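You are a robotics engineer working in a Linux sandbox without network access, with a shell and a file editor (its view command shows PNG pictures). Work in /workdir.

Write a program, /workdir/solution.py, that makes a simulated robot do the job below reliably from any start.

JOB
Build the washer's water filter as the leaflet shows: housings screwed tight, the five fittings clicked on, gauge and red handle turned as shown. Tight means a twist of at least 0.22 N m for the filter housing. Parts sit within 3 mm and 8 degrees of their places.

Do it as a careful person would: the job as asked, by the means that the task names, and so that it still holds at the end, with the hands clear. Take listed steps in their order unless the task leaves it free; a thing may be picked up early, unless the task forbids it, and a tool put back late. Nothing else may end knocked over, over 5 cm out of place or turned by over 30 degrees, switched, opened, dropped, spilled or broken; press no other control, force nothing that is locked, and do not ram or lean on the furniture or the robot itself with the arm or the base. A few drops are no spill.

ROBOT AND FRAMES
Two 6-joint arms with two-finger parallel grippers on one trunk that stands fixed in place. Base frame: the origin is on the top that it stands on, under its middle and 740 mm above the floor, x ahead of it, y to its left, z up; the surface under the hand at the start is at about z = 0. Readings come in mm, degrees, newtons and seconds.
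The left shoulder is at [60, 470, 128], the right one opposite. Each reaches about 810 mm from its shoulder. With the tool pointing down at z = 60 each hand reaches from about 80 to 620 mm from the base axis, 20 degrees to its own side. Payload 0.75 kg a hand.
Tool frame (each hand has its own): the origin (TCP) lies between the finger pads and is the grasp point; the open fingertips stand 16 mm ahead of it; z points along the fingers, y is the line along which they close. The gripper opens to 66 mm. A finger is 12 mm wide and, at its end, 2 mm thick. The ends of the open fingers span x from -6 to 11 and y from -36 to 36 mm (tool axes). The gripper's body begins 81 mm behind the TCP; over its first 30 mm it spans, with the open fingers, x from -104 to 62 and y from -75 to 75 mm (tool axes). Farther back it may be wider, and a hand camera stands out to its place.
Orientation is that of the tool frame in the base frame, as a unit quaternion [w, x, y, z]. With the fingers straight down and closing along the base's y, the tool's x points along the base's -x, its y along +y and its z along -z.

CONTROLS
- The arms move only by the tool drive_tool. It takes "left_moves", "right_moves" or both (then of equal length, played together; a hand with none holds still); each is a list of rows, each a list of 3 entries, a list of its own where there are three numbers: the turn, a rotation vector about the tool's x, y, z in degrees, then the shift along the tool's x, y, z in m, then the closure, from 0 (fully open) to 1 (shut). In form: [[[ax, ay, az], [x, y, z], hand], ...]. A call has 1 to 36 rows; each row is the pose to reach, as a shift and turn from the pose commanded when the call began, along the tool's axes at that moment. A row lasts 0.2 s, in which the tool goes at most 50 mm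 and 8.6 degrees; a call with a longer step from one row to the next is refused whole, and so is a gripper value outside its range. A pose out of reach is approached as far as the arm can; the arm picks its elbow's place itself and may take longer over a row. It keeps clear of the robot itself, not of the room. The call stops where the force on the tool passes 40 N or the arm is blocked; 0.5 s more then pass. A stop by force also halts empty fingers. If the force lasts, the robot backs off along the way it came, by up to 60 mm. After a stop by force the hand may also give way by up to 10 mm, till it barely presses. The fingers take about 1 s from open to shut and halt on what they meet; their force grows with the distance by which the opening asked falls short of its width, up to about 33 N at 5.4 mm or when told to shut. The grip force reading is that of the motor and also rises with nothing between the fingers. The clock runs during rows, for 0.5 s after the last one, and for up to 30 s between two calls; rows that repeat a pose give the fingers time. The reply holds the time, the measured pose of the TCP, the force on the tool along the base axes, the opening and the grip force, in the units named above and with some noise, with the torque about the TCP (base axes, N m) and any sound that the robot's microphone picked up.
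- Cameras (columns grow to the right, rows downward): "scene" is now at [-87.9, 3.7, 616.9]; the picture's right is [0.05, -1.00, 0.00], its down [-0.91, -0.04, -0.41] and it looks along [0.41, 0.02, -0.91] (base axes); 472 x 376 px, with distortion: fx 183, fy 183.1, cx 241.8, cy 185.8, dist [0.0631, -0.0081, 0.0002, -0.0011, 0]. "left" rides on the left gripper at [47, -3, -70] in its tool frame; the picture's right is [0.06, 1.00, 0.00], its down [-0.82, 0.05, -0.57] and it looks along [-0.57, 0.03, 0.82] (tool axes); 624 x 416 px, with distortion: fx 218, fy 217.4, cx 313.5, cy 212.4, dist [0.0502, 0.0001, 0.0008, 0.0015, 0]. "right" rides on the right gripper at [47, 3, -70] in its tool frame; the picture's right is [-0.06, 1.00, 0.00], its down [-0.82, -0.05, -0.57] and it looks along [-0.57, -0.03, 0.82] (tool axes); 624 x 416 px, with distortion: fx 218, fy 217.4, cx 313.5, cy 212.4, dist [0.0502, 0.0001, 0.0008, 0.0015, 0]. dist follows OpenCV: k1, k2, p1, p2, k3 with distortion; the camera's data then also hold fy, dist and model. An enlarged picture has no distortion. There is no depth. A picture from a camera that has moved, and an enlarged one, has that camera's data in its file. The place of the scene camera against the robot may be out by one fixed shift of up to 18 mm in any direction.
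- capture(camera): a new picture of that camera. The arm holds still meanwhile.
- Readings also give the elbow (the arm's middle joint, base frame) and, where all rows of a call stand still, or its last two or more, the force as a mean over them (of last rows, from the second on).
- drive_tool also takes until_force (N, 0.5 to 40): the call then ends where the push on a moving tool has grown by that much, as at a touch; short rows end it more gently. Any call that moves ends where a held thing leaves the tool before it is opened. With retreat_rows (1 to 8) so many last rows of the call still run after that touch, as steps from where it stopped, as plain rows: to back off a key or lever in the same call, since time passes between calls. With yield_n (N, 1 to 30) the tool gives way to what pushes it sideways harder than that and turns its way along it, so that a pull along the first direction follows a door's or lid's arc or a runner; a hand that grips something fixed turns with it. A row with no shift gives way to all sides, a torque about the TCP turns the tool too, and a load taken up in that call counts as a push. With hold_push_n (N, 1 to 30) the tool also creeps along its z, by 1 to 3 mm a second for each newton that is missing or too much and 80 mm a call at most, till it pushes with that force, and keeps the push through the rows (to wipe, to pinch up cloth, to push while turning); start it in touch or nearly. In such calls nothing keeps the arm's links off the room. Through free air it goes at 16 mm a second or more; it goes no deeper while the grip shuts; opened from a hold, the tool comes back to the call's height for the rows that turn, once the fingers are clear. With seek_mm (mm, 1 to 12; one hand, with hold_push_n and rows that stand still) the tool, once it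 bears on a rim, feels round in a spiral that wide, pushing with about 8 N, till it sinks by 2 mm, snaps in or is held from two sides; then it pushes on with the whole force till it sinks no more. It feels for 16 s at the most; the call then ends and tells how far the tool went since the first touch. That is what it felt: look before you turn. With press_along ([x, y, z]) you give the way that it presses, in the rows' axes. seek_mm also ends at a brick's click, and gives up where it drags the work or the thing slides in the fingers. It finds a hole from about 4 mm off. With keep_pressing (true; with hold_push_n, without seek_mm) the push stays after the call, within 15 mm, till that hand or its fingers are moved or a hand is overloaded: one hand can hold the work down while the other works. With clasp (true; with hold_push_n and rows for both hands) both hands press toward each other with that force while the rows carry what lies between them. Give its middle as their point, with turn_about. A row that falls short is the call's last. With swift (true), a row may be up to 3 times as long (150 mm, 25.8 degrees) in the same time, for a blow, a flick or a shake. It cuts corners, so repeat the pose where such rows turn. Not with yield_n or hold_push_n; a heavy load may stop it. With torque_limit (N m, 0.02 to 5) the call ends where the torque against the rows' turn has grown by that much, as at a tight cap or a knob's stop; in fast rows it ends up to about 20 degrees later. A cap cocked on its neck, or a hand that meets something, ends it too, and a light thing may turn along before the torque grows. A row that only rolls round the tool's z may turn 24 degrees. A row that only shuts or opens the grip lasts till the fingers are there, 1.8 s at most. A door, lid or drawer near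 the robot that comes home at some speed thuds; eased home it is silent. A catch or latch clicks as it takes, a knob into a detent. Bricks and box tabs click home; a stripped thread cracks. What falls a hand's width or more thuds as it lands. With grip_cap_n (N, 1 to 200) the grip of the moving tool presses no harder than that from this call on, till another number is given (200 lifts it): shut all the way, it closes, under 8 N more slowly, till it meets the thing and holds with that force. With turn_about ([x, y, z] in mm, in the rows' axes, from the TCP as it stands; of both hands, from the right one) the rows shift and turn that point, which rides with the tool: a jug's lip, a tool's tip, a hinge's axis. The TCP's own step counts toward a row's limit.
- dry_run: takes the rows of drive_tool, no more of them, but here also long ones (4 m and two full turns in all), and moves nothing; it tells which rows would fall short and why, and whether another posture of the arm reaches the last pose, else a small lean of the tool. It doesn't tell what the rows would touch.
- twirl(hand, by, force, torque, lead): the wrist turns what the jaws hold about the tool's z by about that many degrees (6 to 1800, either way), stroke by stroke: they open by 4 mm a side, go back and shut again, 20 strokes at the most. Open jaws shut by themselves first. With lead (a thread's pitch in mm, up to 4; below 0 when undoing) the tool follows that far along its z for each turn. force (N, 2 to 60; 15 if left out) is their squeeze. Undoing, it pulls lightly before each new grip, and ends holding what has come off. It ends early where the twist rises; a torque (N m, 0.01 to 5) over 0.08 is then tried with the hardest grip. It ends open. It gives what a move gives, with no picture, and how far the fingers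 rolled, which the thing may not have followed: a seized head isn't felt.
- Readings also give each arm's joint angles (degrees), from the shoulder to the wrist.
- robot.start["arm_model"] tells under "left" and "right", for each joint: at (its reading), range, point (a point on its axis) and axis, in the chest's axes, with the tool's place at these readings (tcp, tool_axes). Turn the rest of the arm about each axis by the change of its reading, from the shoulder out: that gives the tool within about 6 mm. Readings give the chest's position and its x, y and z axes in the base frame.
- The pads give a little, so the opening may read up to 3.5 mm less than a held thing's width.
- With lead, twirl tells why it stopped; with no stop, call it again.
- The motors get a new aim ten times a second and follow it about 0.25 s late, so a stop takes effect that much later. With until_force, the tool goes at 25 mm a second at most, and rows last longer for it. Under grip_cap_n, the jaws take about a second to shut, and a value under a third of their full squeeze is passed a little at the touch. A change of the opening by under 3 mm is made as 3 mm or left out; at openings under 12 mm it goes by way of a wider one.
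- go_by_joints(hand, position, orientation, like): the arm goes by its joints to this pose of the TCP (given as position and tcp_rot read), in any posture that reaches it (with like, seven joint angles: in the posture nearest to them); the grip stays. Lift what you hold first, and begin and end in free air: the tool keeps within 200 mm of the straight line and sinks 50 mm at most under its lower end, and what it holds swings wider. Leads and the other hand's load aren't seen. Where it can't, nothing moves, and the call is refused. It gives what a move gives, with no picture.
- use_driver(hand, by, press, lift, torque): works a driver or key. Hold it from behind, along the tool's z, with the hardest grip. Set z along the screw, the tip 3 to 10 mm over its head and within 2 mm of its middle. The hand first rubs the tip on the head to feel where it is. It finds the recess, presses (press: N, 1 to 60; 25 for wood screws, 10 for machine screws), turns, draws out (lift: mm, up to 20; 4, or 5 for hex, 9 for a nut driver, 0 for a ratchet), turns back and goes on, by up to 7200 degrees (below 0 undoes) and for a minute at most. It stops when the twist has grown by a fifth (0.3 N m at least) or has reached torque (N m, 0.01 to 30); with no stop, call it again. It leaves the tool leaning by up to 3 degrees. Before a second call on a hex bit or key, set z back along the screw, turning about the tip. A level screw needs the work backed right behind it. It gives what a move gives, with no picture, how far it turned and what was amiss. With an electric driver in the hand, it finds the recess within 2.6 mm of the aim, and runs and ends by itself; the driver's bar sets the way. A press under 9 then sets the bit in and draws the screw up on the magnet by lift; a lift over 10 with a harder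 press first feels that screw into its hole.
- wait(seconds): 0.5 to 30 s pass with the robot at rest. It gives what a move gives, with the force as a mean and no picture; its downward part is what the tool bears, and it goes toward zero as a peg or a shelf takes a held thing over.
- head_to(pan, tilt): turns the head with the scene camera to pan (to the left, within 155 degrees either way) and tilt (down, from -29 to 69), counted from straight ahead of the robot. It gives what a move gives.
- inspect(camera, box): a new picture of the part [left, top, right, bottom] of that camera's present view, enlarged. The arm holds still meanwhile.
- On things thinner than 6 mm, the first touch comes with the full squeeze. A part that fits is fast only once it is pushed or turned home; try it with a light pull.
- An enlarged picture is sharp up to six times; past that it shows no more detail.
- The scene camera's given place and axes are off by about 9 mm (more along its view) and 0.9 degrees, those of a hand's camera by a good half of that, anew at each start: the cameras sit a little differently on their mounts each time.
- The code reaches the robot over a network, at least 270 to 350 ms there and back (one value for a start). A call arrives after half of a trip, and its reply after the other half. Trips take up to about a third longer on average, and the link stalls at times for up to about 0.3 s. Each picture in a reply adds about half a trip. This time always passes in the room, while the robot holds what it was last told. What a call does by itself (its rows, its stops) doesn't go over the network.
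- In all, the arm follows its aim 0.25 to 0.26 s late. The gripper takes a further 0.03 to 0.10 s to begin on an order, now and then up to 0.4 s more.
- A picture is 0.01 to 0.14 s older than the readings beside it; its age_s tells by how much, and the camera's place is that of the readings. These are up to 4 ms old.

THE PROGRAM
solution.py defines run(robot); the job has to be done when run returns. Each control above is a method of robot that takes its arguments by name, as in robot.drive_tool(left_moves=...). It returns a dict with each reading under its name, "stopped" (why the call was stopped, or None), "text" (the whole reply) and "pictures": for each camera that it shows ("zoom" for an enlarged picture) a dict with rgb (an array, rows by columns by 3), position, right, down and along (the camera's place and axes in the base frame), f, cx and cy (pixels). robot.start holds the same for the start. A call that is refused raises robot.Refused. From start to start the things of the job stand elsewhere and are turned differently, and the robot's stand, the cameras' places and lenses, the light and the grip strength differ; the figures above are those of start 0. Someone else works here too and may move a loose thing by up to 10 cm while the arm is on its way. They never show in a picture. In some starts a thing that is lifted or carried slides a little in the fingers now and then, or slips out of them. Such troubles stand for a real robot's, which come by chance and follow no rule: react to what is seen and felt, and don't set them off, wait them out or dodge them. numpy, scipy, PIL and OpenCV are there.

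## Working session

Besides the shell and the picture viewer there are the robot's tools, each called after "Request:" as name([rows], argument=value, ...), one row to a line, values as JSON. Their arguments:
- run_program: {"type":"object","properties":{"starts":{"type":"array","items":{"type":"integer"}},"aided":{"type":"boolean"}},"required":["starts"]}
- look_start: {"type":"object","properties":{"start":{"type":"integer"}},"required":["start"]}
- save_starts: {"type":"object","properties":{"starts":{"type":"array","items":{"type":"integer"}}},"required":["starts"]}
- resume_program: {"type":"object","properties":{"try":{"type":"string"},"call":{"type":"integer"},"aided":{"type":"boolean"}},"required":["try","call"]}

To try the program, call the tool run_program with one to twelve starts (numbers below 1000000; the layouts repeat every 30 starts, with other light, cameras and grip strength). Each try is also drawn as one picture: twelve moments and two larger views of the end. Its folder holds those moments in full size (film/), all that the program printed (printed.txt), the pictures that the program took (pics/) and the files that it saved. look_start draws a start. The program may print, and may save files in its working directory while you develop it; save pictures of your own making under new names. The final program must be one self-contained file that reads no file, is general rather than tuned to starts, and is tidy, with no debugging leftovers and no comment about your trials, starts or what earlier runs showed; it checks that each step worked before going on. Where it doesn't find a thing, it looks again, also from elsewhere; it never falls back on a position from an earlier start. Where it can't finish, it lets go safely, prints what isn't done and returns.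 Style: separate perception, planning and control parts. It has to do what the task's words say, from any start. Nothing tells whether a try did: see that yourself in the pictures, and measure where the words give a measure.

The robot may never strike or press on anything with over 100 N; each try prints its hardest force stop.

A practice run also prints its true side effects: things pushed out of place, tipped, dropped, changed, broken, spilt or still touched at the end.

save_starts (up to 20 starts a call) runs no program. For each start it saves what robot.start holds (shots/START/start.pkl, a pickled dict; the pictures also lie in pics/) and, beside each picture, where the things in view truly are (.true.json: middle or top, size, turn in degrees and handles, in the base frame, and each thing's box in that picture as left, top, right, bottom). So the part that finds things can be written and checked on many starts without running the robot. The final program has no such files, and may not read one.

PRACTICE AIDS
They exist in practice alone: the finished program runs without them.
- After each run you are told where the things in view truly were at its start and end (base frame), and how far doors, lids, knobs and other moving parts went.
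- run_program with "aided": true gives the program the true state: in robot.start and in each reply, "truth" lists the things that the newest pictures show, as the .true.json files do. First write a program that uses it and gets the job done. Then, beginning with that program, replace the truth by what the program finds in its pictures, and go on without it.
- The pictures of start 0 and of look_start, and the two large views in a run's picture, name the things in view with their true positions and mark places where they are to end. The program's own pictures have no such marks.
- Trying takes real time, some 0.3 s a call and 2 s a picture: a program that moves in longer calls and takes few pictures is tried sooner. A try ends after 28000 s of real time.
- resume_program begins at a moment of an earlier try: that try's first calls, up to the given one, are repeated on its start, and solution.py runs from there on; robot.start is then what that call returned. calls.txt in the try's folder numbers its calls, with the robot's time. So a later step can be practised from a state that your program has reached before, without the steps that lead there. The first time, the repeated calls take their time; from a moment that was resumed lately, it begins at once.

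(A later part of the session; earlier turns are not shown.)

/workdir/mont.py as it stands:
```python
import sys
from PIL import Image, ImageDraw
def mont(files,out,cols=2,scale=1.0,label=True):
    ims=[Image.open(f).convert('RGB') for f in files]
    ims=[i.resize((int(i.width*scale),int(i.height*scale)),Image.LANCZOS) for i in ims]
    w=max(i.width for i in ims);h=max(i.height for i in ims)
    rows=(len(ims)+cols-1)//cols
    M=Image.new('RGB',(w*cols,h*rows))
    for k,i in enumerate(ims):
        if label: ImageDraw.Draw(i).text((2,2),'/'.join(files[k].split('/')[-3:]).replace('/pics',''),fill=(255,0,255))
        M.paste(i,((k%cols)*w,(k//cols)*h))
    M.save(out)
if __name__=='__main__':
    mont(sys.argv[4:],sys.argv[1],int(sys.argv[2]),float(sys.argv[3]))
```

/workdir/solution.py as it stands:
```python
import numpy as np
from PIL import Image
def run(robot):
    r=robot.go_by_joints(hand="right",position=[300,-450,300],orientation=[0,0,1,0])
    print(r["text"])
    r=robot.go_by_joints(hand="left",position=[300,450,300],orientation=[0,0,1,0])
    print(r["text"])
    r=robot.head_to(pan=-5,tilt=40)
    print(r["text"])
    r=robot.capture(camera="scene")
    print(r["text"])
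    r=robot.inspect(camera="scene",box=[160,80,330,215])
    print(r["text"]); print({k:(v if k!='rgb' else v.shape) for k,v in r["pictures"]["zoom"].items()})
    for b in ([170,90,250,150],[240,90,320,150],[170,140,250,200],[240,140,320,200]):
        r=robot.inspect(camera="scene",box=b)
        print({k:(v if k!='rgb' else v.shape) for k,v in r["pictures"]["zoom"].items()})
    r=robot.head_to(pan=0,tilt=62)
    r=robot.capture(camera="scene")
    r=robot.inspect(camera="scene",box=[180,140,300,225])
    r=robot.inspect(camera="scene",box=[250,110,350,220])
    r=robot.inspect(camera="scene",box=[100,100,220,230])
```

View /workdir/v/a.png

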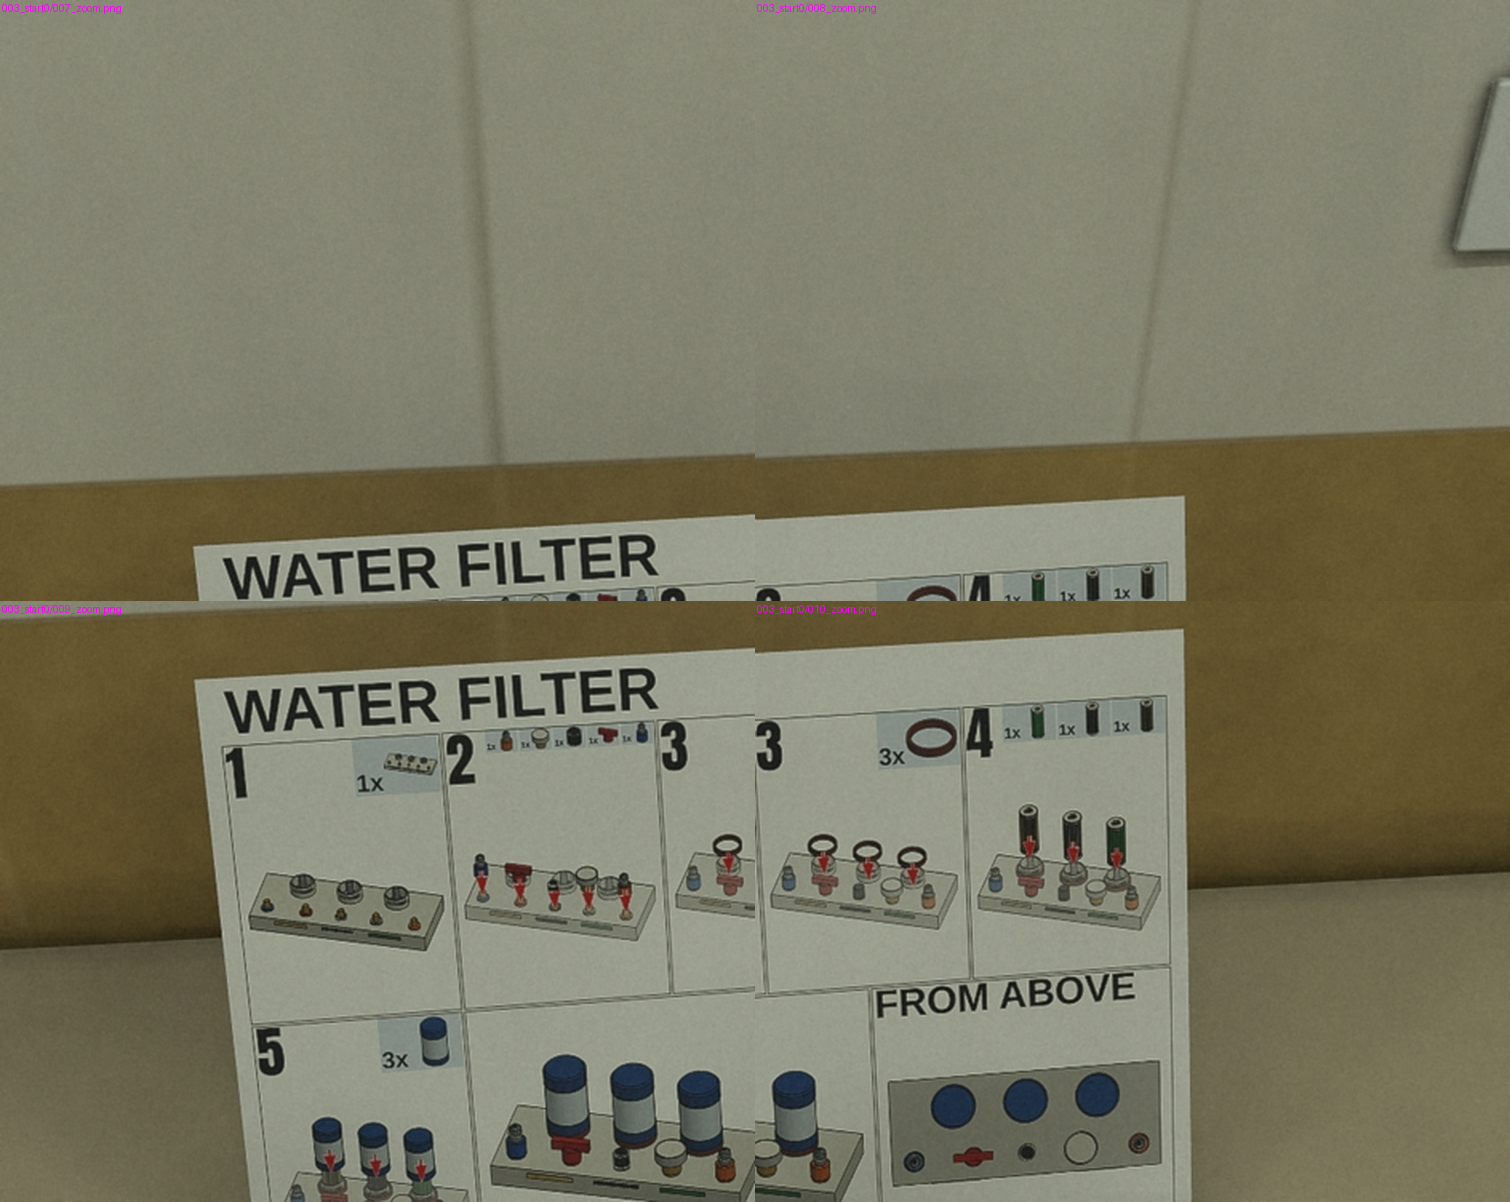

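View /workdir/v/b.png

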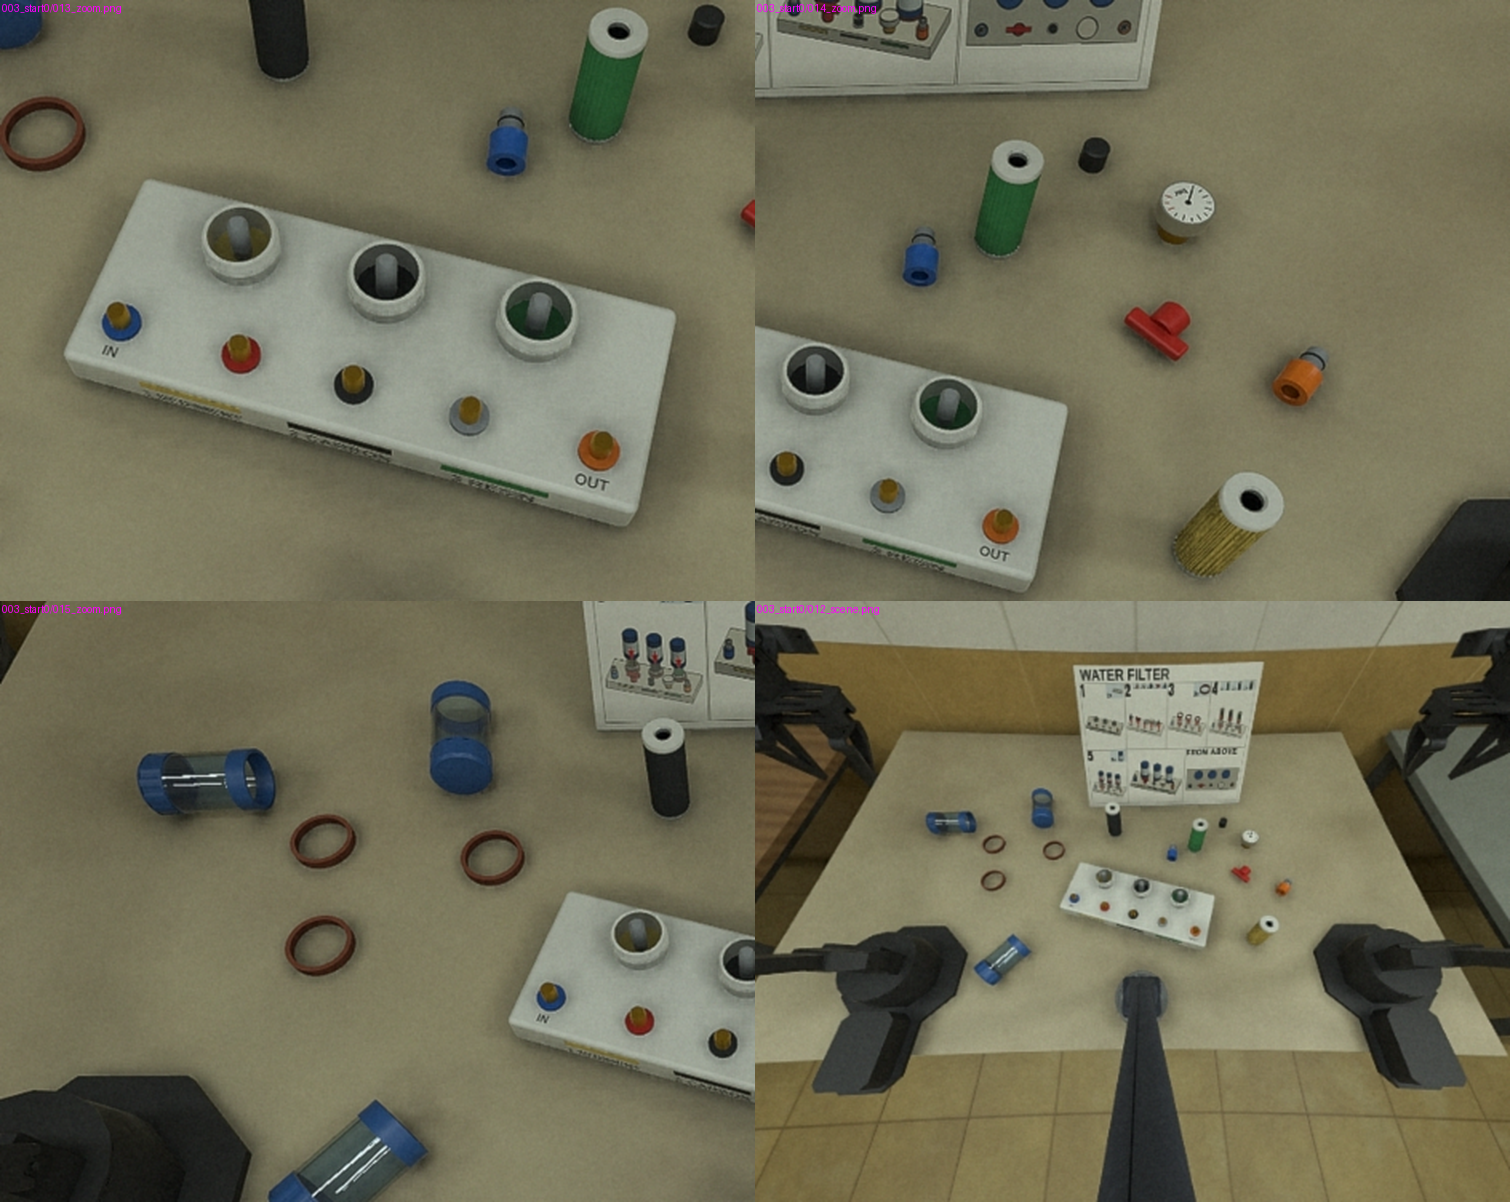

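```bash
cd /workdir; cat > st.py <<'EOF'
import json,glob,collections,pickle
S={}
for s in range(20):
    d={}
    T=json.load(open(f'shots/{s}/pics/000_scene.true.json'))['things']
    S[s]=T
by=collections.defaultdict(list)
for s,T in S.items():
    if len(T)!=16: print(s,len(T))
    for t in T: by[t['name']].append((s,t))
for n,L in by.items():
    print(n)
    for s,t in L: print('  ',s,[int(x) for x in t['centre']],t['yaw'],t['tilt'],t['size'] if n in('filter manifold','filter leaflet') else '',end=';')
    print()
for s in range(20):
    d=pickle.load(open(f'shots/{s}/start.pkl','rb'))
    print(s,d['left_position'],d['right_position'],d['scene']['position'],d['scene']['f'],d['left']['f'],d['chest position'],d['arm_model']['left']['point'][1],d['head pan, tilt'])
EOF
python3 st.py; python3 mont.py v/a.png 4 0.9 shots/{2,3,4,5,6,7,8,9,10,11,12,13}/pics/000_scene.png
```

```text
filter manifold
   0 [209, 7, 34] -107.0 0 [330.0, 128.0, 68.0];   1 [217, -10, 34] -97.0 0 [330.0, 128.0, 68.0];   2 [262, -61, 34] -83.0 0 [330.0, 128.0, 68.0];   3 [229, 99, 34] -91.0 0 [330.0, 128.0, 68.0];   4 [147, -10, 34] -95.0 0 [330.0, 128.0, 68.0];   5 [272, 35, 34] -92.0 0 [330.0, 128.0, 68.0];   6 [206, -45, 34] -84.0 0 [330.0, 128.0, 68.0];   7 [275, -26, 34] -90.0 0 [330.0, 128.0, 68.0];   8 [277, -76, 34] -90.0 0 [330.0, 128.0, 68.0];   9 [301, -68, 34] -88.0 0 [330.0, 128.0, 68.0];   10 [154, 10, 34] 82.0 0 [330.0, 128.0, 68.0];   11 [260, 1, 34] -94.0 0 [330.0, 128.0, 68.0];   12 [275, -72, 34] -97.0 0 [330.0, 128.0, 68.0];   13 [251, 2, 34] -91.0 0 [330.0, 128.0, 68.0];   14 [318, -29, 34] -100.0 0 [330.0, 128.0, 68.0];   15 [252, 100, 34] -88.0 0 [330.0, 128.0, 68.0];   16 [169, -67, 34] 103.0 0 [330.0, 128.0, 68.0];   17 [295, -24, 34] -89.0 0 [330.0, 128.0, 68.0];   18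 [245, 58, 34] -30.0 0 [330.0, 128.0, 68.0];   19 [296, -66, 34] -90.0 0 [330.0, 128.0, 68.0];
sealing collar
   0 [389, 377, 5] -160.0 0 ;   0 [281, 355, 5] -132.0 0 ;   0 [370, 223, 5] 127.0 0 ;   1 [307, 243, 5] -8.0 0 ;   1 [297, 393, 5] -102.0 0 ;   1 [208, 395, 5] 114.0 0 ;   2 [344, 295, 5] 24.0 0 ;   2 [156, 317, 5] 28.0 0 ;   2 [472, -81, 5] -16.0 0 ;   3 [212, 513, 5] -55.0 0 ;   3 [263, 321, 5] -63.0 0 ;   3 [403, 155, 5] -138.0 0 ;   4 [342, -67, 5] 150.0 0 ;   4 [240, 234, 5] 41.0 0 ;   4 [106, 219, 5] 156.0 0 ;   5 [66, 137, 5] 168.0 0 ;   5 [178, 308, 5] -24.0 0 ;   5 [467, -62, 5] 14.0 0 ;   6 [6, 294, 5] 26.0 0 ;   6 [260, 273, 5] 97.0 0 ;   6 [232, 361, 5] 44.0 0 ;   7 [11, 102, 5] 116.0 0 ;   7 [34, 268, 5] -34.0 0 ;   7 [232, 236, 5] 131.0 0 ;   8 [426, 79, 5] -24.0 0 ;   8 [188, 165, 5] -62.0 0 ;   8 [466, 355, 5] -55.0 0 ;   9 [440, 55, 5] -38.0 0 ;   9 [298, 389, 5] -124.0 0 ;   9 [298, 158, 5] -73.0 0 ;   10 [190, 376, 5] -103.0 0 ;   10 [325, 378, 5] 17.0 0 ;   10 [90, 271, 5] 157.0 0 ;   11 [351, 433, 5] -34.0 0 ;   11 [277, 256, 5] -6.0 0 ;   11 [402, 217, 5] -103.0 0 ;   12 [426, 105, 5] 73.0 0 ;   12 [408, 321, 5] 176.0 0 ;   12 [424, 207, 5] -95.0 0 ;   13 [378, 314, 5] -1.0 0 ;   13 [298, 229, 5] 22.0 0 ;   13 [15, 161, 5] 176.0 0 ;   14 [197, 242, 5] -93.0 0 ;   14 [416, 217, 5] -136.0 0 ;   14 [276, 254, 5] -92.0 0 ;   15 [114, 171, 5] 29.0 0 ;   15 [393, 254, 5] 15.0 0 ;   15 [397, 9, 5] 41.0 0 ;   16 [292, 343, 5] -121.0 0 ;   16 [274, 223, 5] 75.0 0 ;   16 [371, -111, 5] -164.0 0 ;   17 [458, 96, 5] 78.0 0 ;   17 [73, 209, 5] -154.0 0 ;   17 [531, 226, 5] 159.0 0 ;   18 [370, 265, 5] 58.0 0 ;   18 [38, 319, 5] 171.0 0 ;   18 [437, 465, 5] -178.0 0 ;   19 [413, 324, 5] -105.0 0 ;   19 [455, 79, 5] -121.0 0 ;   19 [141, 194, 5] -28.0 0 ;
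sediment cartridge
   0 [129, -248, 46] 86.0 0 ;   1 [388, -193, 46] 19.0 0 ;   2 [327, -316, 46] 91.0 0 ;   3 [94, -36, 46] -151.0 0 ;   4 [514, -326, 46] -159.0 0 ;   5 [253, -319, 46] 7.0 0 ;   6 [-48, -95, 46] -1.0 0 ;   7 [257, -258, 46] -88.0 0 ;   8 [539, -365, 46] -109.0 0 ;   9 [204, -439, 46] -96.0 0 ;   10 [41, -243, 46] -9.0 0 ;   11 [117, -294, 46] 24.0 0 ;   12 [28, -115, 46] -170.0 0 ;   13 [227, -387, 46] 163.0 0 ;   14 [312, -303, 46] 47.0 0 ;   15 [367, -278, 46] 25.0 0 ;   16 [420, -27, 46] 147.0 0 ;   17 [478, -307, 46] 108.0 0 ;   18 [226, -282, 46] 50.0 0 ;   19 [177, -288, 46] 105.0 0 ;
carbon cartridge
   0 [432, 68, 46] -35.0 0 ;   1 [365, -24, 46] 155.0 0 ;   2 [437, -181, 46] 114.0 0 ;   3 [365, -63, 46] 22.0 0 ;   4 [383, -220, 46] 44.0 0 ;   5 [346, -191, 46] -102.0 0 ;   6 [396, -77, 46] -88.0 0 ;   7 [27, -267, 46] -10.0 0 ;   8 [468, -294, 46] 94.0 0 ;   9 [383, -309, 46] -175.0 0 ;   10 [374, -346, 46] 75.0 0 ;   11 [212, -463, 46] 13.0 0 ;   12 [497, -110, 46] 174.0 0 ;   13 [228, -236, 46] -132.0 0 ;   14 [226, -388, 46] -115.0 0 ;   15 [409, -80, 46] -84.0 0 ;   16 [318, 45, 46] -117.0 0 ;   17 [468, -144, 46] 136.0 0 ;   18 [432, -269, 46] -115.0 0 ;   19 [545, -264, 46] 88.0 0 ;
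resin cartridge
   0 [380, -140, 46] 62.0 0 ;   1 [304, -385, 46] -159.0 0 ;   2 [327, -393, 46] 172.0 0 ;   3 [412, -306, 46] -33.0 0 ;   4 [325, -324, 46] 34.0 0 ;   5 [388, -100, 46] -43.0 0 ;   6 [249, -263, 46] 179.0 0 ;   7 [393, -192, 46] -56.0 0 ;   8 [395, -106, 46] 31.0 0 ;   9 [344, -513, 46] 139.0 0 ;   10 [291, -113, 46] 125.0 0 ;   11 [444, -242, 46] 120.0 0 ;   12 [465, -269, 46] 161.0 0 ;   13 [291, -323, 46] 43.0 0 ;   14 [118, -174, 46] -73.0 0 ;   15 [242, -237, 46] -92.0 0 ;   16 [509, -126, 46] 59.0 0 ;   17 [401, -142, 46] 12.0 0 ;   18 [471, -2, 46] 65.0 0 ;   19 [90, -115, 46] 109.0 0 ;
filter housing
   0 [489, 262, 27] 9.0 90 ;   0 [80, 280, 27] -42.0 90 ;   0 [439, 482, 27] -87.0 90 ;   1 [185, 245, 27] 178.0 90 ;   1 [405, 173, 27] -80.0 90 ;   1 [417, 368, 27] 165.0 90 ;   2 [416, 40, 27] 67.0 90 ;   2 [435, 183, 27] 175.0 90 ;   2 [112, 200, 27] 158.0 90 ;   3 [410, 308, 27] 101.0 90 ;   3 [354, 431, 27] -146.0 90 ;   3 [162, 337, 27] 7.0 90 ;   4 [373, 44, 27] -129.0 90 ;   4 [376, 221, 27] 23.0 90 ;   4 [221, 356, 27] 39.0 90 ;   5 [298, 365, 27] 39.0 90 ;   5 [540, 254, 27] 7.0 90 ;   5 [439, 175, 27] 98.0 90 ;   6 [365, 49, 27] -55.0 90 ;   6 [149, 194, 27] -11.0 90 ;   6 [433, 321, 27] 28.0 90 ;   7 [423, -85, 27] -21.0 90 ;   7 [381, 319, 27] 46.0 90 ;   7 [212, 368, 27] -81.0 90 ;   8 [409, 207, 27] 22.0 90 ;   8 [279, 365, 27] 83.0 90 ;   8 [290, 207, 27] 62.0 90 ;   9 [353, 263, 27] -10.0 90 ;   9 [482, 337, 27] 75.0 90 ;   9 [157, 265, 27] -79.0 90 ;   10 [385, -99, 27] -26.0 90 ;   10 [351, 86, 27] -80.0 90 ;   10 [261, 240, 27] 6.0 90 ;   11 [101, 211, 27] 88.0 90 ;   11 [439, 322, 27] -15.0 90 ;   11 [452, -9, 27] -44.0 90 ;   12 [288, 247, 27] 41.0 90 ;   12 [481, -12, 27] -145.0 90 ;   12 [119, 141, 27] -46.0 90 ;   13 [390, 76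, 27] 107.0 90 ;   13 [203, 417, 27] -100.0 90 ;   13 [397, 414, 27] -133.0 90 ;   14 [495, 426, 27] -37.0 90 ;   14 [514, 303, 27] 5.0 90 ;   14 [273, 365, 27] 158.0 90 ;   15 [542, 352, 27] 174.0 90 ;   15 [300, 383, 27] -90.0 90 ;   15 [200, 408, 27] -132.0 90 ;   16 [482, 307, 27] 38.0 90 ;   16 [507, 169, 27] 112.0 90 ;   16 [381, 162, 27] -157.0 90 ;   17 [200, 357, 27] 37.0 90 ;   17 [120, 93, 27] 91.0 90 ;   17 [371, 238, 27] -74.0 90 ;   18 [357, 374, 27] 88.0 90 ;   18 [496, 321, 27] -93.0 90 ;   18 [163, 262, 27] 148.0 90 ;   19 [234, 369, 27] 61.0 90 ;   19 [512, -21, 27] 166.0 90 ;   19 [296, 181, 27] 85.0 90 ;
inlet coupling
   0 [360, -81, 13] -8.0 90 ;   1 [113, -287, 13] 178.0 90 ;   2 [483, -276, 13] 34.0 90 ;   3 [390, 57, 13] -38.0 90 ;   4 [286, -232, 13] 133.0 90 ;   5 [385, 53, 13] 46.0 90 ;   6 [176, -266, 13] -1.0 90 ;   7 [475, -434, 13] 80.0 90 ;   8 [396, -178, 13] 165.0 90 ;   9 [492, -247, 13] -147.0 90 ;   10 [205, -326, 13] 125.0 90 ;   11 [118, -102, 13] -116.0 90 ;   12 [233, -399, 13] -20.0 90 ;   13 [197, -312, 13] 8.0 90 ;   14 [190, -296, 13] 33.0 90 ;   15 [370, 104, 13] 173.0 90 ;   16 [195, -391, 13] 29.0 90 ;   17 [297, -281, 13] -83.0 90 ;   18 [423, -128, 13] -160.0 90 ;   19 [410, -142, 13] -23.0 90 ;
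outlet coupling
   0 [257, -341, 13] -41.0 90 ;   1 [395, -436, 13] 33.0 90 ;   2 [239, -481, 13] -43.0 90 ;   3 [-5, -281, 13] 101.0 90 ;   4 [343, -502, 13] -178.0 90 ;   5 [143, -135, 13] 176.0 90 ;   6 [307, -287, 13] -16.0 90 ;   7 [195, -289, 13] -37.0 90 ;   8 [137, -283, 13] 176.0 90 ;   9 [175, -227, 13] 14.0 90 ;   10 [363, -268, 13] -48.0 90 ;   11 [130, -205, 13] 35.0 90 ;   12 [398, -71, 13] 84.0 90 ;   13 [-7, -257, 13] 167.0 90 ;   14 [539, -261, 13] -106.0 90 ;   15 [80, -51, 13] 42.0 90 ;   16 [606, -250, 13] 100.0 90 ;   17 [437, -27, 13] -86.0 90 ;   18 [483, -116, 13] 84.0 90 ;   19 [452, -407, 13] 118.0 90 ;
valve handle
   0 [295, -249, 12] -137.0 90 ;   1 [456, -190, 12] -28.0 90 ;   2 [124, -230, 12] 50.0 90 ;   3 [302, -138, 12] 148.0 90 ;   4 [513, -143, 12] 14.0 90 ;   5 [404, -18, 12] -90.0 90 ;   6 [-6, -290, 12] 72.0 90 ;   7 [362, -276, 12] -105.0 90 ;   8 [386, -8, 12] -129.0 90 ;   9 [267, -294, 12] 89.0 90 ;   10 [105, -303, 12] -81.0 90 ;   11 [400, -104, 12] -54.0 90 ;   12 [411, -201, 12] -80.0 90 ;   13 [402, -429, 12] 44.0 90 ;   14 [471, -230, 12] 124.0 90 ;   15 [453, -226, 12] -48.0 90 ;   16 [451, -235, 12] -36.0 90 ;   17 [293, -449, 12] -166.0 90 ;   18 [328, -360, 12] -16.0 90 ;   19 [415, -17, 12] 173.0 90 ;
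bleed cap
   0 [456, -222, 10] -34.0 0 ;   1 [98, -202, 10] -115.0 0 ;   2 [396, -347, 10] -74.0 0 ;   3 [174, -152, 10] 160.0 0 ;   4 [153, -227, 10] 176.0 0 ;   5 [57, -189, 10] 72.0 0 ;   6 [120, -251, 10] -101.0 0 ;   7 [385, -424, 10] 112.0 0 ;   8 [127, -325, 10] 78.0 0 ;   9 [419, -158, 10] 15.0 0 ;   10 [261, -418, 10] -30.0 0 ;   11 [404, -334, 10] -166.0 0 ;   12 [350, -511, 10] -1.0 0 ;   13 [279, -383, 10] 63.0 0 ;   14 [447, -338, 10] -161.0 0 ;   15 [162, -109, 10] -33.0 0 ;   16 [366, -189, 10] -44.0 0 ;   17 [193, -385, 10] 127.0 0 ;   18 [355, -261, 10] 158.0 0 ;   19 [411, -196, 10] -39.0 0 ;
pressure gauge
   0 [389, -276, 17] 112.0 0 ;   1 [422, -303, 17] 136.0 0 ;   2 [432, -425, 17] -81.0 0 ;   3 [255, -315, 17] 161.0 0 ;   4 [442, -314, 17] -17.0 0 ;   5 [523, -166, 17] -80.0 0 ;   6 [410, -323, 17] -150.0 0 ;   7 [106, -97, 17] 93.0 0 ;   8 [391, -333, 17] -39.0 0 ;   9 [263, -364, 17] 81.0 0 ;   10 [31, -308, 17] -33.0 0 ;   11 [323, -340, 17] -82.0 0 ;   12 [125, -318, 17] 85.0 0 ;   13 [401, -143, 17] -133.0 0 ;   14 [109, -10, 17] -67.0 0 ;   15 [162, -218, 17] -30.0 0 ;   16 [302, -326, 17] 118.0 0 ;   17 [443, -405, 17] -132.0 0 ;   18 [130, -216, 17] 135.0 0 ;   19 [183, -211, 17] -89.0 0 ;
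filter leaflet
   0 [623, -65, 133] -89.0 0 [420.0, 193.0, 265.0];   1 [636, 137, 133] -97.0 0 [420.0, 193.0, 265.0];   2 [643, 28, 133] -83.0 0 [420.0, 193.0, 265.0];   3 [625, 23, 133] -77.0 0 [420.0, 193.0, 265.0];   4 [669, -155, 133] -95.0 0 [420.0, 193.0, 265.0];   5 [673, -48, 133] -89.0 0 [420.0, 193.0, 265.0];   6 [575, -15, 133] -102.0 0 [420.0, 193.0, 265.0];   7 [625, 49, 133] -94.0 0 [420.0, 193.0, 265.0];   8 [673, -33, 133] -100.0 0 [420.0, 193.0, 265.0];   9 [658, -157, 133] -90.0 0 [420.0, 193.0, 265.0];   10 [570, -101, 133] -86.0 0 [420.0, 193.0, 265.0];   11 [624, 98, 133] -90.0 0 [420.0, 193.0, 265.0];   12 [676, 2, 133] -95.0 0 [420.0, 193.0, 265.0];   13 [612, -47, 133] -73.0 0 [420.0, 193.0, 265.0];   14 [680, 38, 133] -83.0 0 [420.0, 193.0, 265.0];   15 [608, 73, 133] -106.0 0 [420.0, 193.0, 265.0];   16 [677, 34, 133] -95.0 0 [420.0, 193.0, 265.0];   17 [674, -151, 133] -82.0 0 [420.0, 193.0, 265.0];   18 [663, -61, 133] -81.0 0 [420.0, 193.0, 265.0];   19 [686, 54, 133] -87.0 0 [420.0, 193.0, 265.0];Traceback (most recent call last):
  File "/workdir/st.py", line 17, in <module>
    print(s,d['left_position'],d['right_position'],d['scene']['position'],d['scene']['f'],d['left']['f'],d['chest position'],d['arm_model']['left']['point'][1],d['head pan, tilt'])
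                                                   ~^^^^^^^^^
KeyError: 'scene'
```

View /workdir/v/a.png

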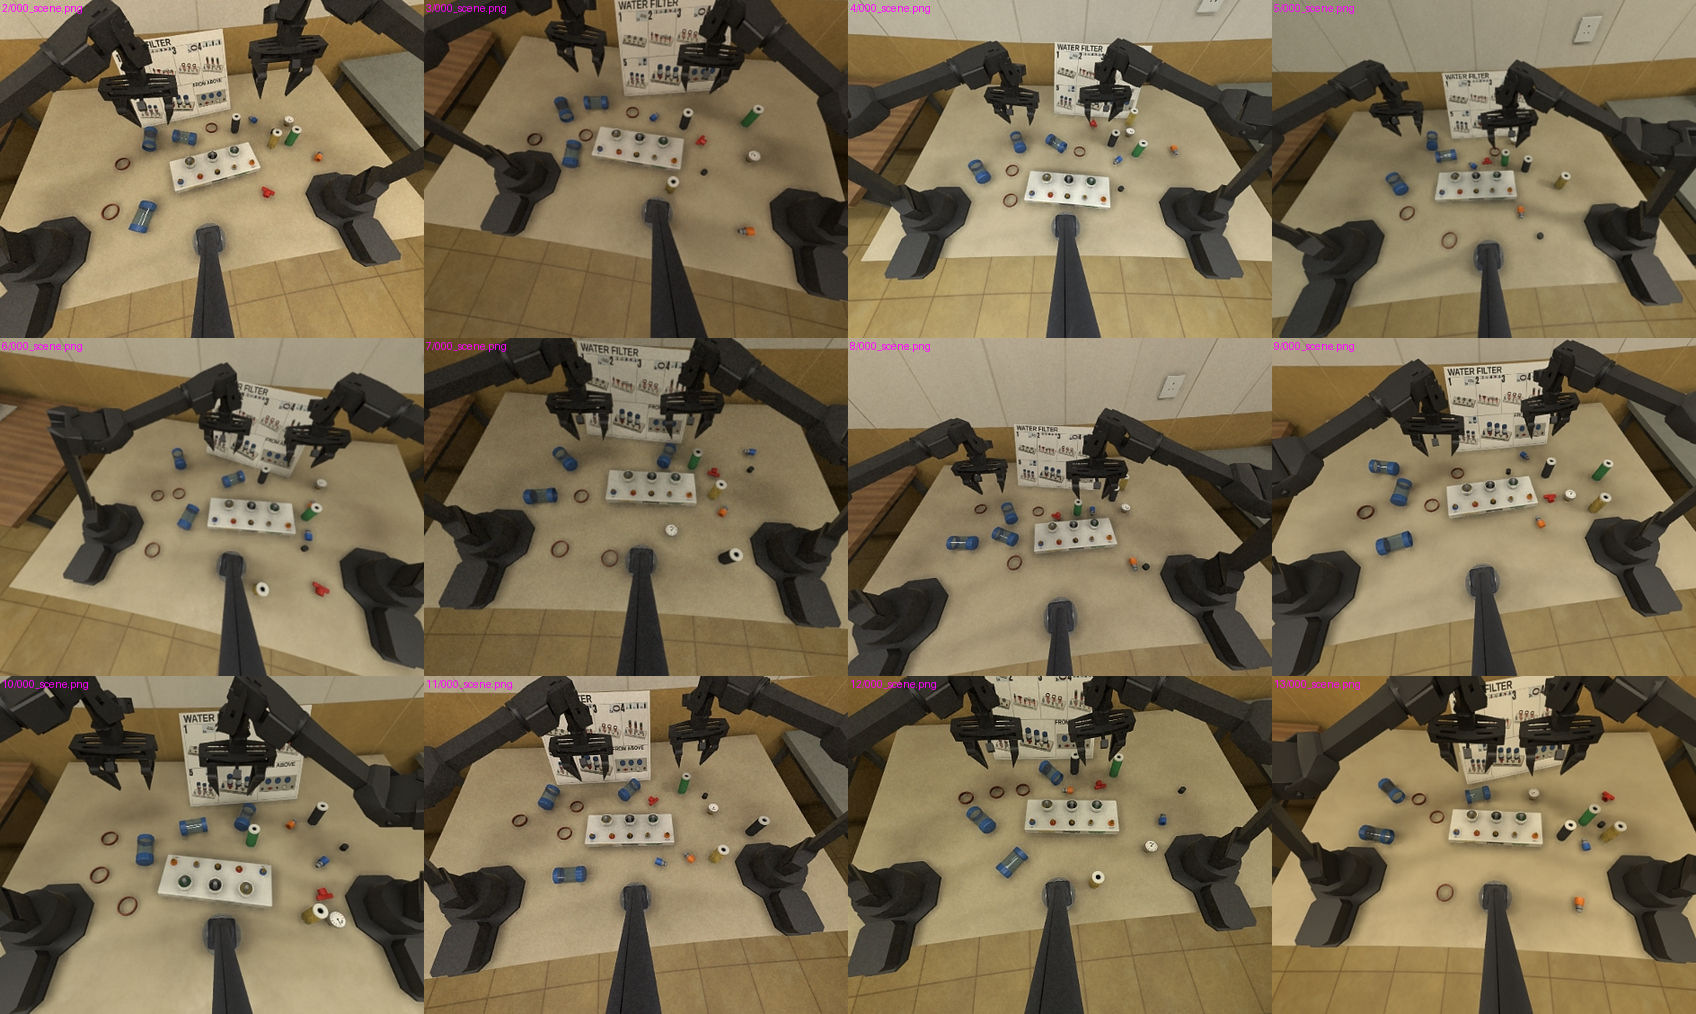

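View /workdir/runs/003_start0/film.png

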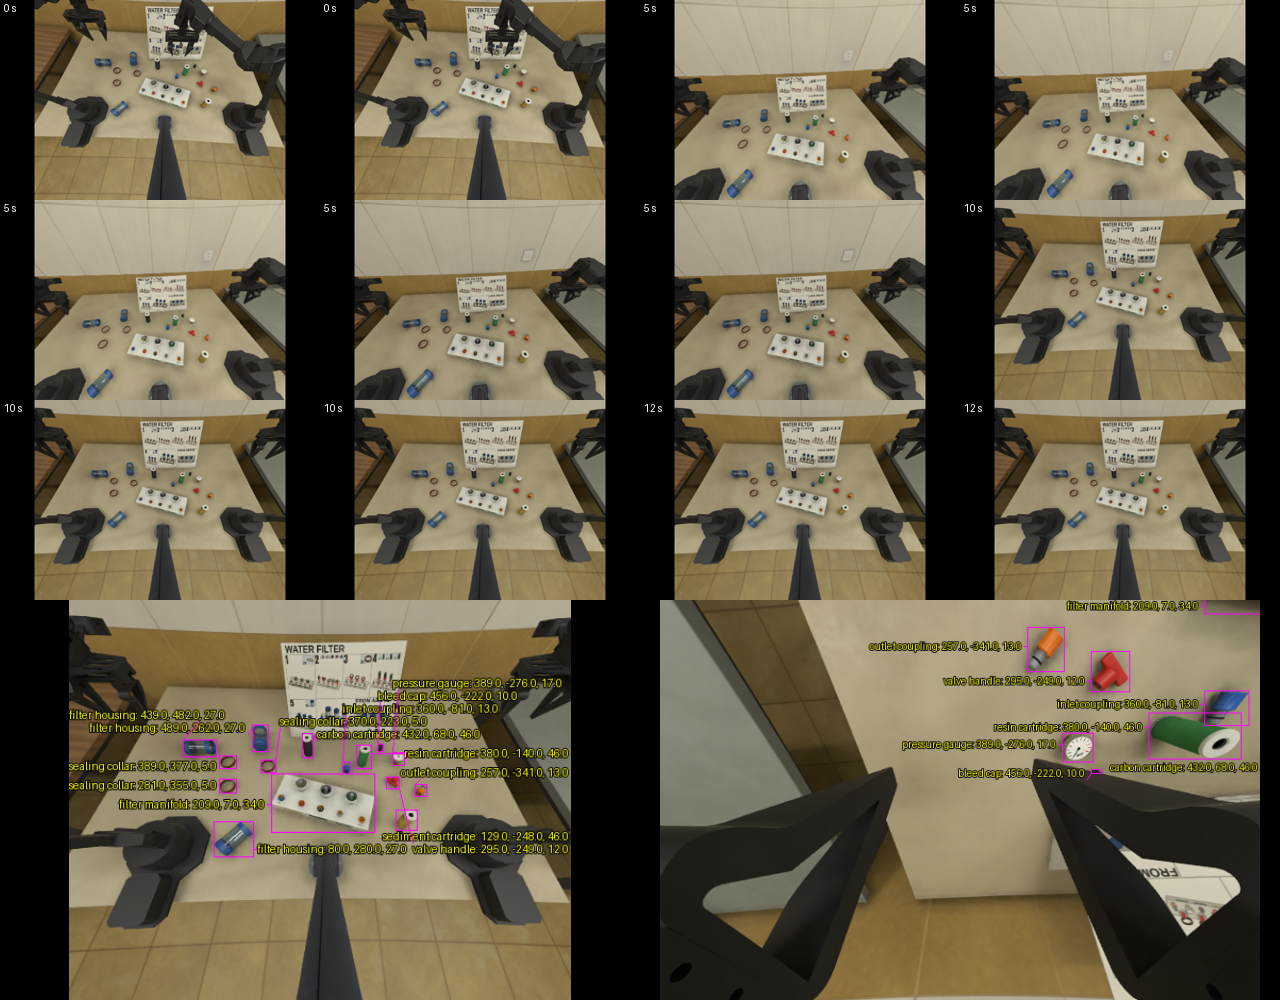

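```bash
cd /workdir; python3 -c "
import pickle,numpy as np
np.set_printoptions(suppress=True,linewidth=200)
for s in range(20):
    d=pickle.load(open(f'shots/{s}/start.pkl','rb'));P=d['pictures']
    print(s,d['left_position'],d['right_position'],P['scene']['position'],P['scene']['f'],P['left']['f'],P['right']['f'],P['left']['cx'],d['arm_model']['left']['point'][1],d['head pan, tilt'])
"; python3 -c "
import importlib
for m in 'numpy scipy cv2 PIL matplotlib torch sklearn skimage mujoco numba'.split():
    try: print(m,importlib.import_module(m).__version__)
    except Exception as e: print(m,'no')
"; which gcc g++ cc
```

```text
0 [385.3, 357.7, 262.5] [348.3, -64.3, 223.8] [-87.9   3.7 616.9] 183.0 218.0 218.0 313.5 [60.0, 470.0, 0.0] [2.8, 65.9]
1 [367.6, 200.5, 226.0] [344.9, -81.3, 224.3] [-69.8   2.8 632.9] 219.9 218.0 218.0 313.5 [60.0, 470.0, 0.0] [1.7, 54.7]
2 [276.7, 87.8, 273.3] [283.2, -213.1, 317.0] [-80.3 -13.4 623.8] 192.1 218.0 218.0 313.5 [60.0, 470.0, 0.0] [-9.6, 60.7]
3 [365.5, 274.4, 225.0] [347.6, -68.3, 222.5] [-93.2  10.8 613.9] 197.1 218.0 218.0 313.5 [60.0, 470.0, 0.0] [9.1, 68.4]
4 [315.4, 161.7, 226.0] [333.4, -119.3, 225.2] [-77.7   0.  625.2] 178.9 218.0 218.0 313.5 [60.0, 470.0, 0.0] [0.0, 59.8]
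5 [397.0, 258.5, 224.8] [280.7, -72.0, 263.2] [-70.7  -6.  632.2] 181.3 218.0 218.0 313.5 [60.0, 470.0, 0.0] [-3.8, 55.2]
6 [341.3, 96.0, 223.6] [318.8, -154.0, 225.0] [-81.8  15.9 622.9] 182.0 218.0 218.0 313.5 [60.0, 470.0, 0.0] [11.5, 61.4]
7 [317.0, 158.6, 224.4] [338.5, -103.3, 224.1] [-86.9   3.9 617.7] 200.6 218.0 218.0 313.5 [60.0, 470.0, 0.0] [3.0, 65.3]
8 [365.1, 204.3, 225.0] [265.3, -118.1, 281.2] [-64.6  -8.8 639.3] 179.3 218.0 218.0 313.5 [60.0, 470.0, 0.0] [-5.3, 50.7]
9 [343.9, 85.8, 223.5] [384.7, -236.9, 225.1] [-77.4 -10.1 626. ] 208.5 218.0 218.0 313.5 [60.0, 470.0, 0.0] [-7.0, 59.2]
10 [294.9, 196.6, 279.8] [287.6, -39.2, 265.5] [-75.6  -1.4 627.1] 227.9 218.0 218.0 313.5 [60.0, 470.0, 0.0] [-1.0, 58.5]
11 [340.1, 99.9, 223.9] [366.1, -202.9, 225.0] [-84.   -6.6 620.1] 194.8 218.0 218.0 313.5 [60.0, 470.0, 0.0] [-5.0, 63.4]
12 [334.4, 116.6, 223.9] [325.9, -138.4, 224.8] [-88.4  -8.4 616.9] 211.1 218.0 218.0 313.5 [60.0, 470.0, 0.0] [-6.7, 66.0]
13 [280.2, 76.8, 276.3] [266.9, -114.0, 280.9] [-86.6   3.1 618. ] 204.5 218.0 218.0 313.5 [60.0, 470.0, 0.0] [2.4, 65.1]
14 [270.3, 106.2, 283.2] [342.0, -91.4, 224.4] [-77.   -5.1 625.9] 175.6 218.0 218.0 313.5 [60.0, 470.0, 0.0] [-3.5, 59.3]
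15 [295.8, 195.9, 305.1] [397.1, -469.5, 300.9] [-83.6  17.  621.6] 211.8 218.0 218.0 313.5 [60.0, 470.0, 0.0] [12.6, 62.3]
16 [341.4, 93.5, 224.8] [362.6, -208.4, 226.1] [-79.5  -9.1 624.1] 197.6 218.0 218.0 313.5 [60.0, 470.0, 0.0] [-6.5, 60.6]
17 [344.6, 83.7, 223.5] [317.9, -157.5, 224.7] [-70.4  -2.9 632.3] 177.8 218.0 218.0 313.5 [60.0, 470.0, 0.0] [-1.9, 55.1]
18 [302.7, 184.2, 249.2] [340.1, -98.8, 224.7] [-91.9   0.8 614.1] 169.4 218.0 218.0 313.5 [60.0, 470.0, 0.0] [0.7, 68.2]
19 [329.8, 129.7, 224.9] [334.9, -115.1, 223.9] [-78.3   8.1 624.9] 185.4 218.0 218.0 313.5 [60.0, 470.0, 0.0] [5.6, 60.0]
numpy 2.3.5
scipy 1.16.1
cv2 4.12.0
PIL 12.3.0
matplotlib no
torch no
sklearn no
skimage no
mujoco 3.10.0
numba nowhich: no gcc in (/usr/local/sbin:/usr/local/bin:/usr/sbin:/usr/bin:/sbin:/bin)
which: no g++ in (/usr/local/sbin:/usr/local/bin:/usr/sbin:/usr/bin:/sbin:/bin)
which: no cc in (/usr/local/sbin:/usr/local/bin:/usr/sbin:/usr/bin:/sbin:/bin)
```

```bash
mkdir -p /workdir/x; cd /workdir; cat > x/base.py <<'EOF'
import numpy as np, pickle, cv2
from scipy.spatial.transform import Rotation as Rot
np.set_printoptions(suppress=True,precision=2,linewidth=200)
def pose(p,R=np.eye(3)):
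    T=np.eye(4);T[:3,:3]=R;T[:3,3]=p;return T
def rv(v): return Rot.from_rotvec(np.asarray(v,float),degrees=True).as_matrix()
def logr(R): return Rot.from_matrix(R).as_rotvec(degrees=True)
def inv(T):
    return pose(-T[:3,:3].T@T[:3,3],T[:3,:3].T)
def unit(v):
    v=np.asarray(v,float);return v/np.linalg.norm(v)
DOWN=np.diag([-1.,1,-1])
def down(yaw=0,tilt=0):
    # tilt>0: fingers point outward (away from camera side)
    return rv([0,0,yaw])@rv([0,-tilt,0])@DOWN
def reading(r,h):
    q=r[h+'_tcp_rot'];return pose(r[h+'_position'],Rot.from_quat([q[1],q[2],q[3],q[0]]).as_matrix())
SH={'left':np.array([60,470,128.]),'right':np.array([60,-470,128.])}
def az(h,p): return np.degrees(np.arctan2(p[1]-SH[h][1],p[0]-SH[h][0]))
class X:
    def __init__(s,robot):
        s.r=robot;s.last=robot.start;s.log=[]
        s.cmd={h:reading(s.last,h) for h in SH};s.grip={h:0. for h in SH};s.pics=[]
    def call(s,name,**k):
        r=getattr(s.r,name)(**k)
        if 'left_position' in r: s.last=r
        s.log.append((name,k,{a:b for a,b in r.items() if a not in('pictures','text')},{h:s.cmd[h].copy() for h in SH}))
        return r
    def T(s,h): return reading(s.last,h)
    def q(s,h): return np.array(s.last[h+'_joint angles'])[[0,1,3,4,5,6]]
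    def goj(s,h,T):
        q=Rot.from_matrix(T[:3,:3]).as_quat()
        s.cmd[h]=T.copy()
        return s.call('go_by_joints',hand=h,position=T[:3,3].tolist(),orientation=[q[3],q[0],q[1],q[2]])
    def rows(s,D,g,step=30,ang=7,hold=0):
        v=logr(D[:3,:3]);p=D[:3,3]
        n=max(1,int(np.ceil(max(np.linalg.norm(p)/step,np.linalg.norm(v)/ang))))
        rows=[[(v*k/n).tolist(),(p*k/n/1000).tolist(),g] for k in range(1,n+1)]
        return rows+[rows[-1]]*hold
    def to(s,h,T,step=30,ang=7,hold=0,**k):
        D=inv(s.cmd[h])@T;s.cmd[h]=T.copy()
        return s.call('drive_tool',**{h+'_moves':s.rows(D,s.grip[h],step,ang,hold)},**k)
    def by(s,h,dp=(0,0,0),dr=(0,0,0),**k):
        T=s.cmd[h].copy();T[:3,3]+=dp;T[:3,:3]=rv(dr)@T[:3,:3]
        return s.to(h,T,**k)
    def fix(s,h,T,n=2):
        for i in range(n):
            M=s.T(h);s.by(h,T[:3,3]-M[:3,3],logr(T[:3,:3]@M[:3,:3].T))
    def hand(s,h,g,**k):
        s.grip[h]=g
        return s.call('drive_tool',**{h+'_moves':[[[0,0,0],[0,0,0],g]]},**k)
    def pic(s,c,box=None,tag=''):
        r=s.call('capture',camera=c) if box is None else s.call('inspect',camera=c,box=[float(b) for b in box])
        p=dict(list(r['pictures'].values())[0]);p['cam']=c;p['tag']=tag;p['truth']=r.get('truth')
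        p['state']={a:b for a,b in s.last.items() if a not in('pictures','text','truth','arm_model')};p['cmd']={h:s.cmd[h].copy() for h in SH}
        s.pics.append(p);return p
    def save(s):
        pickle.dump({'log':s.log,'pics':s.pics,'start':s.r.start},open('data.pkl','wb'))
def campose(p): return pose(p['position'],np.array([p['right'],p['down'],p['along']]).T)
def project(p,X,T=None):
    T=campose(p) if T is None else T
    c=(np.atleast_2d(X)-T[:3,3])@T[:3,:3];x=c[:,0]/c[:,2];y=c[:,1]/c[:,2]
    if 'dist' in p:
        k1,k2,p1,p2,k3=p['dist'];r=x*x+y*y;g=1+k1*r+k2*r*r+k3*r**3
        x,y=x*g+2*p1*x*y+p2*(r+2*x*x),y*g+p1*(r+2*y*y)+2*p2*x*y
    return np.stack([p['f']*x+p['cx'],p.get('fy',p['f'])*y+p['cy']],1)
def box_at(p,X,w):
    u=project(p,X)[0];H,W=p['rgb'].shape[:2];h=w*H/W
    l=np.clip(u[0]-w/2,0,W-w);t=np.clip(u[1]-h/2,0,H-h)
    return [l,t,l+w,t+h]
EOF
cat > x/e1.py <<'EOF'
def run(robot):
    x=X(robot)
    print(robot.start.keys()); print(robot.start['truth'][0])
    x.goj('left',pose([250,450,300],down(0)))
    h='right'
    x.goj(h,pose([330,-160,260],down(0,0)))
    r=x.to(h,pose([420,-160,230],down(0,25)))
    print(r['text'],r.keys())
    p=x.pic(h); print(p.keys(),x.log[-1][2].keys())
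    for X_ in ([580,-220,70],[580,-80,70],[620,-20,160],[620,-220,160]):
        x.pic(h,box_at(p,X_,170))
    x.to(h,pose([420,-130,230],down(0,0)))
    p=x.pic(h)
    for X_ in ([580,-220,70],[580,-80,70]):
        x.pic(h,box_at(p,X_,170))
    x.to(h,pose([400,-280,120],down(20,0)))
    p=x.pic(h)
    for X_ in ([389,-276,30],[456,-222,10]):
        x.pic(h,box_at(p,X_,150))
    x.to(h,pose([300,-280,100],down(20,0)))
    p=x.pic(h)
    for X_ in ([295,-249,12],[257,-341,13]):
        x.pic(h,box_at(p,X_,170))
    x.to(h,pose([300,-200,220],down(20,0)))
    x.to(h,pose([260,0,170],down(-17,0)))
    p=x.pic(h)
    for X_ in ([180,0,40],[235,0,40]):
        x.pic(h,box_at(p,X_,170))
    x.save()
EOF
cat x/base.py x/e1.py > solution.py
```

```text
(no output)
```

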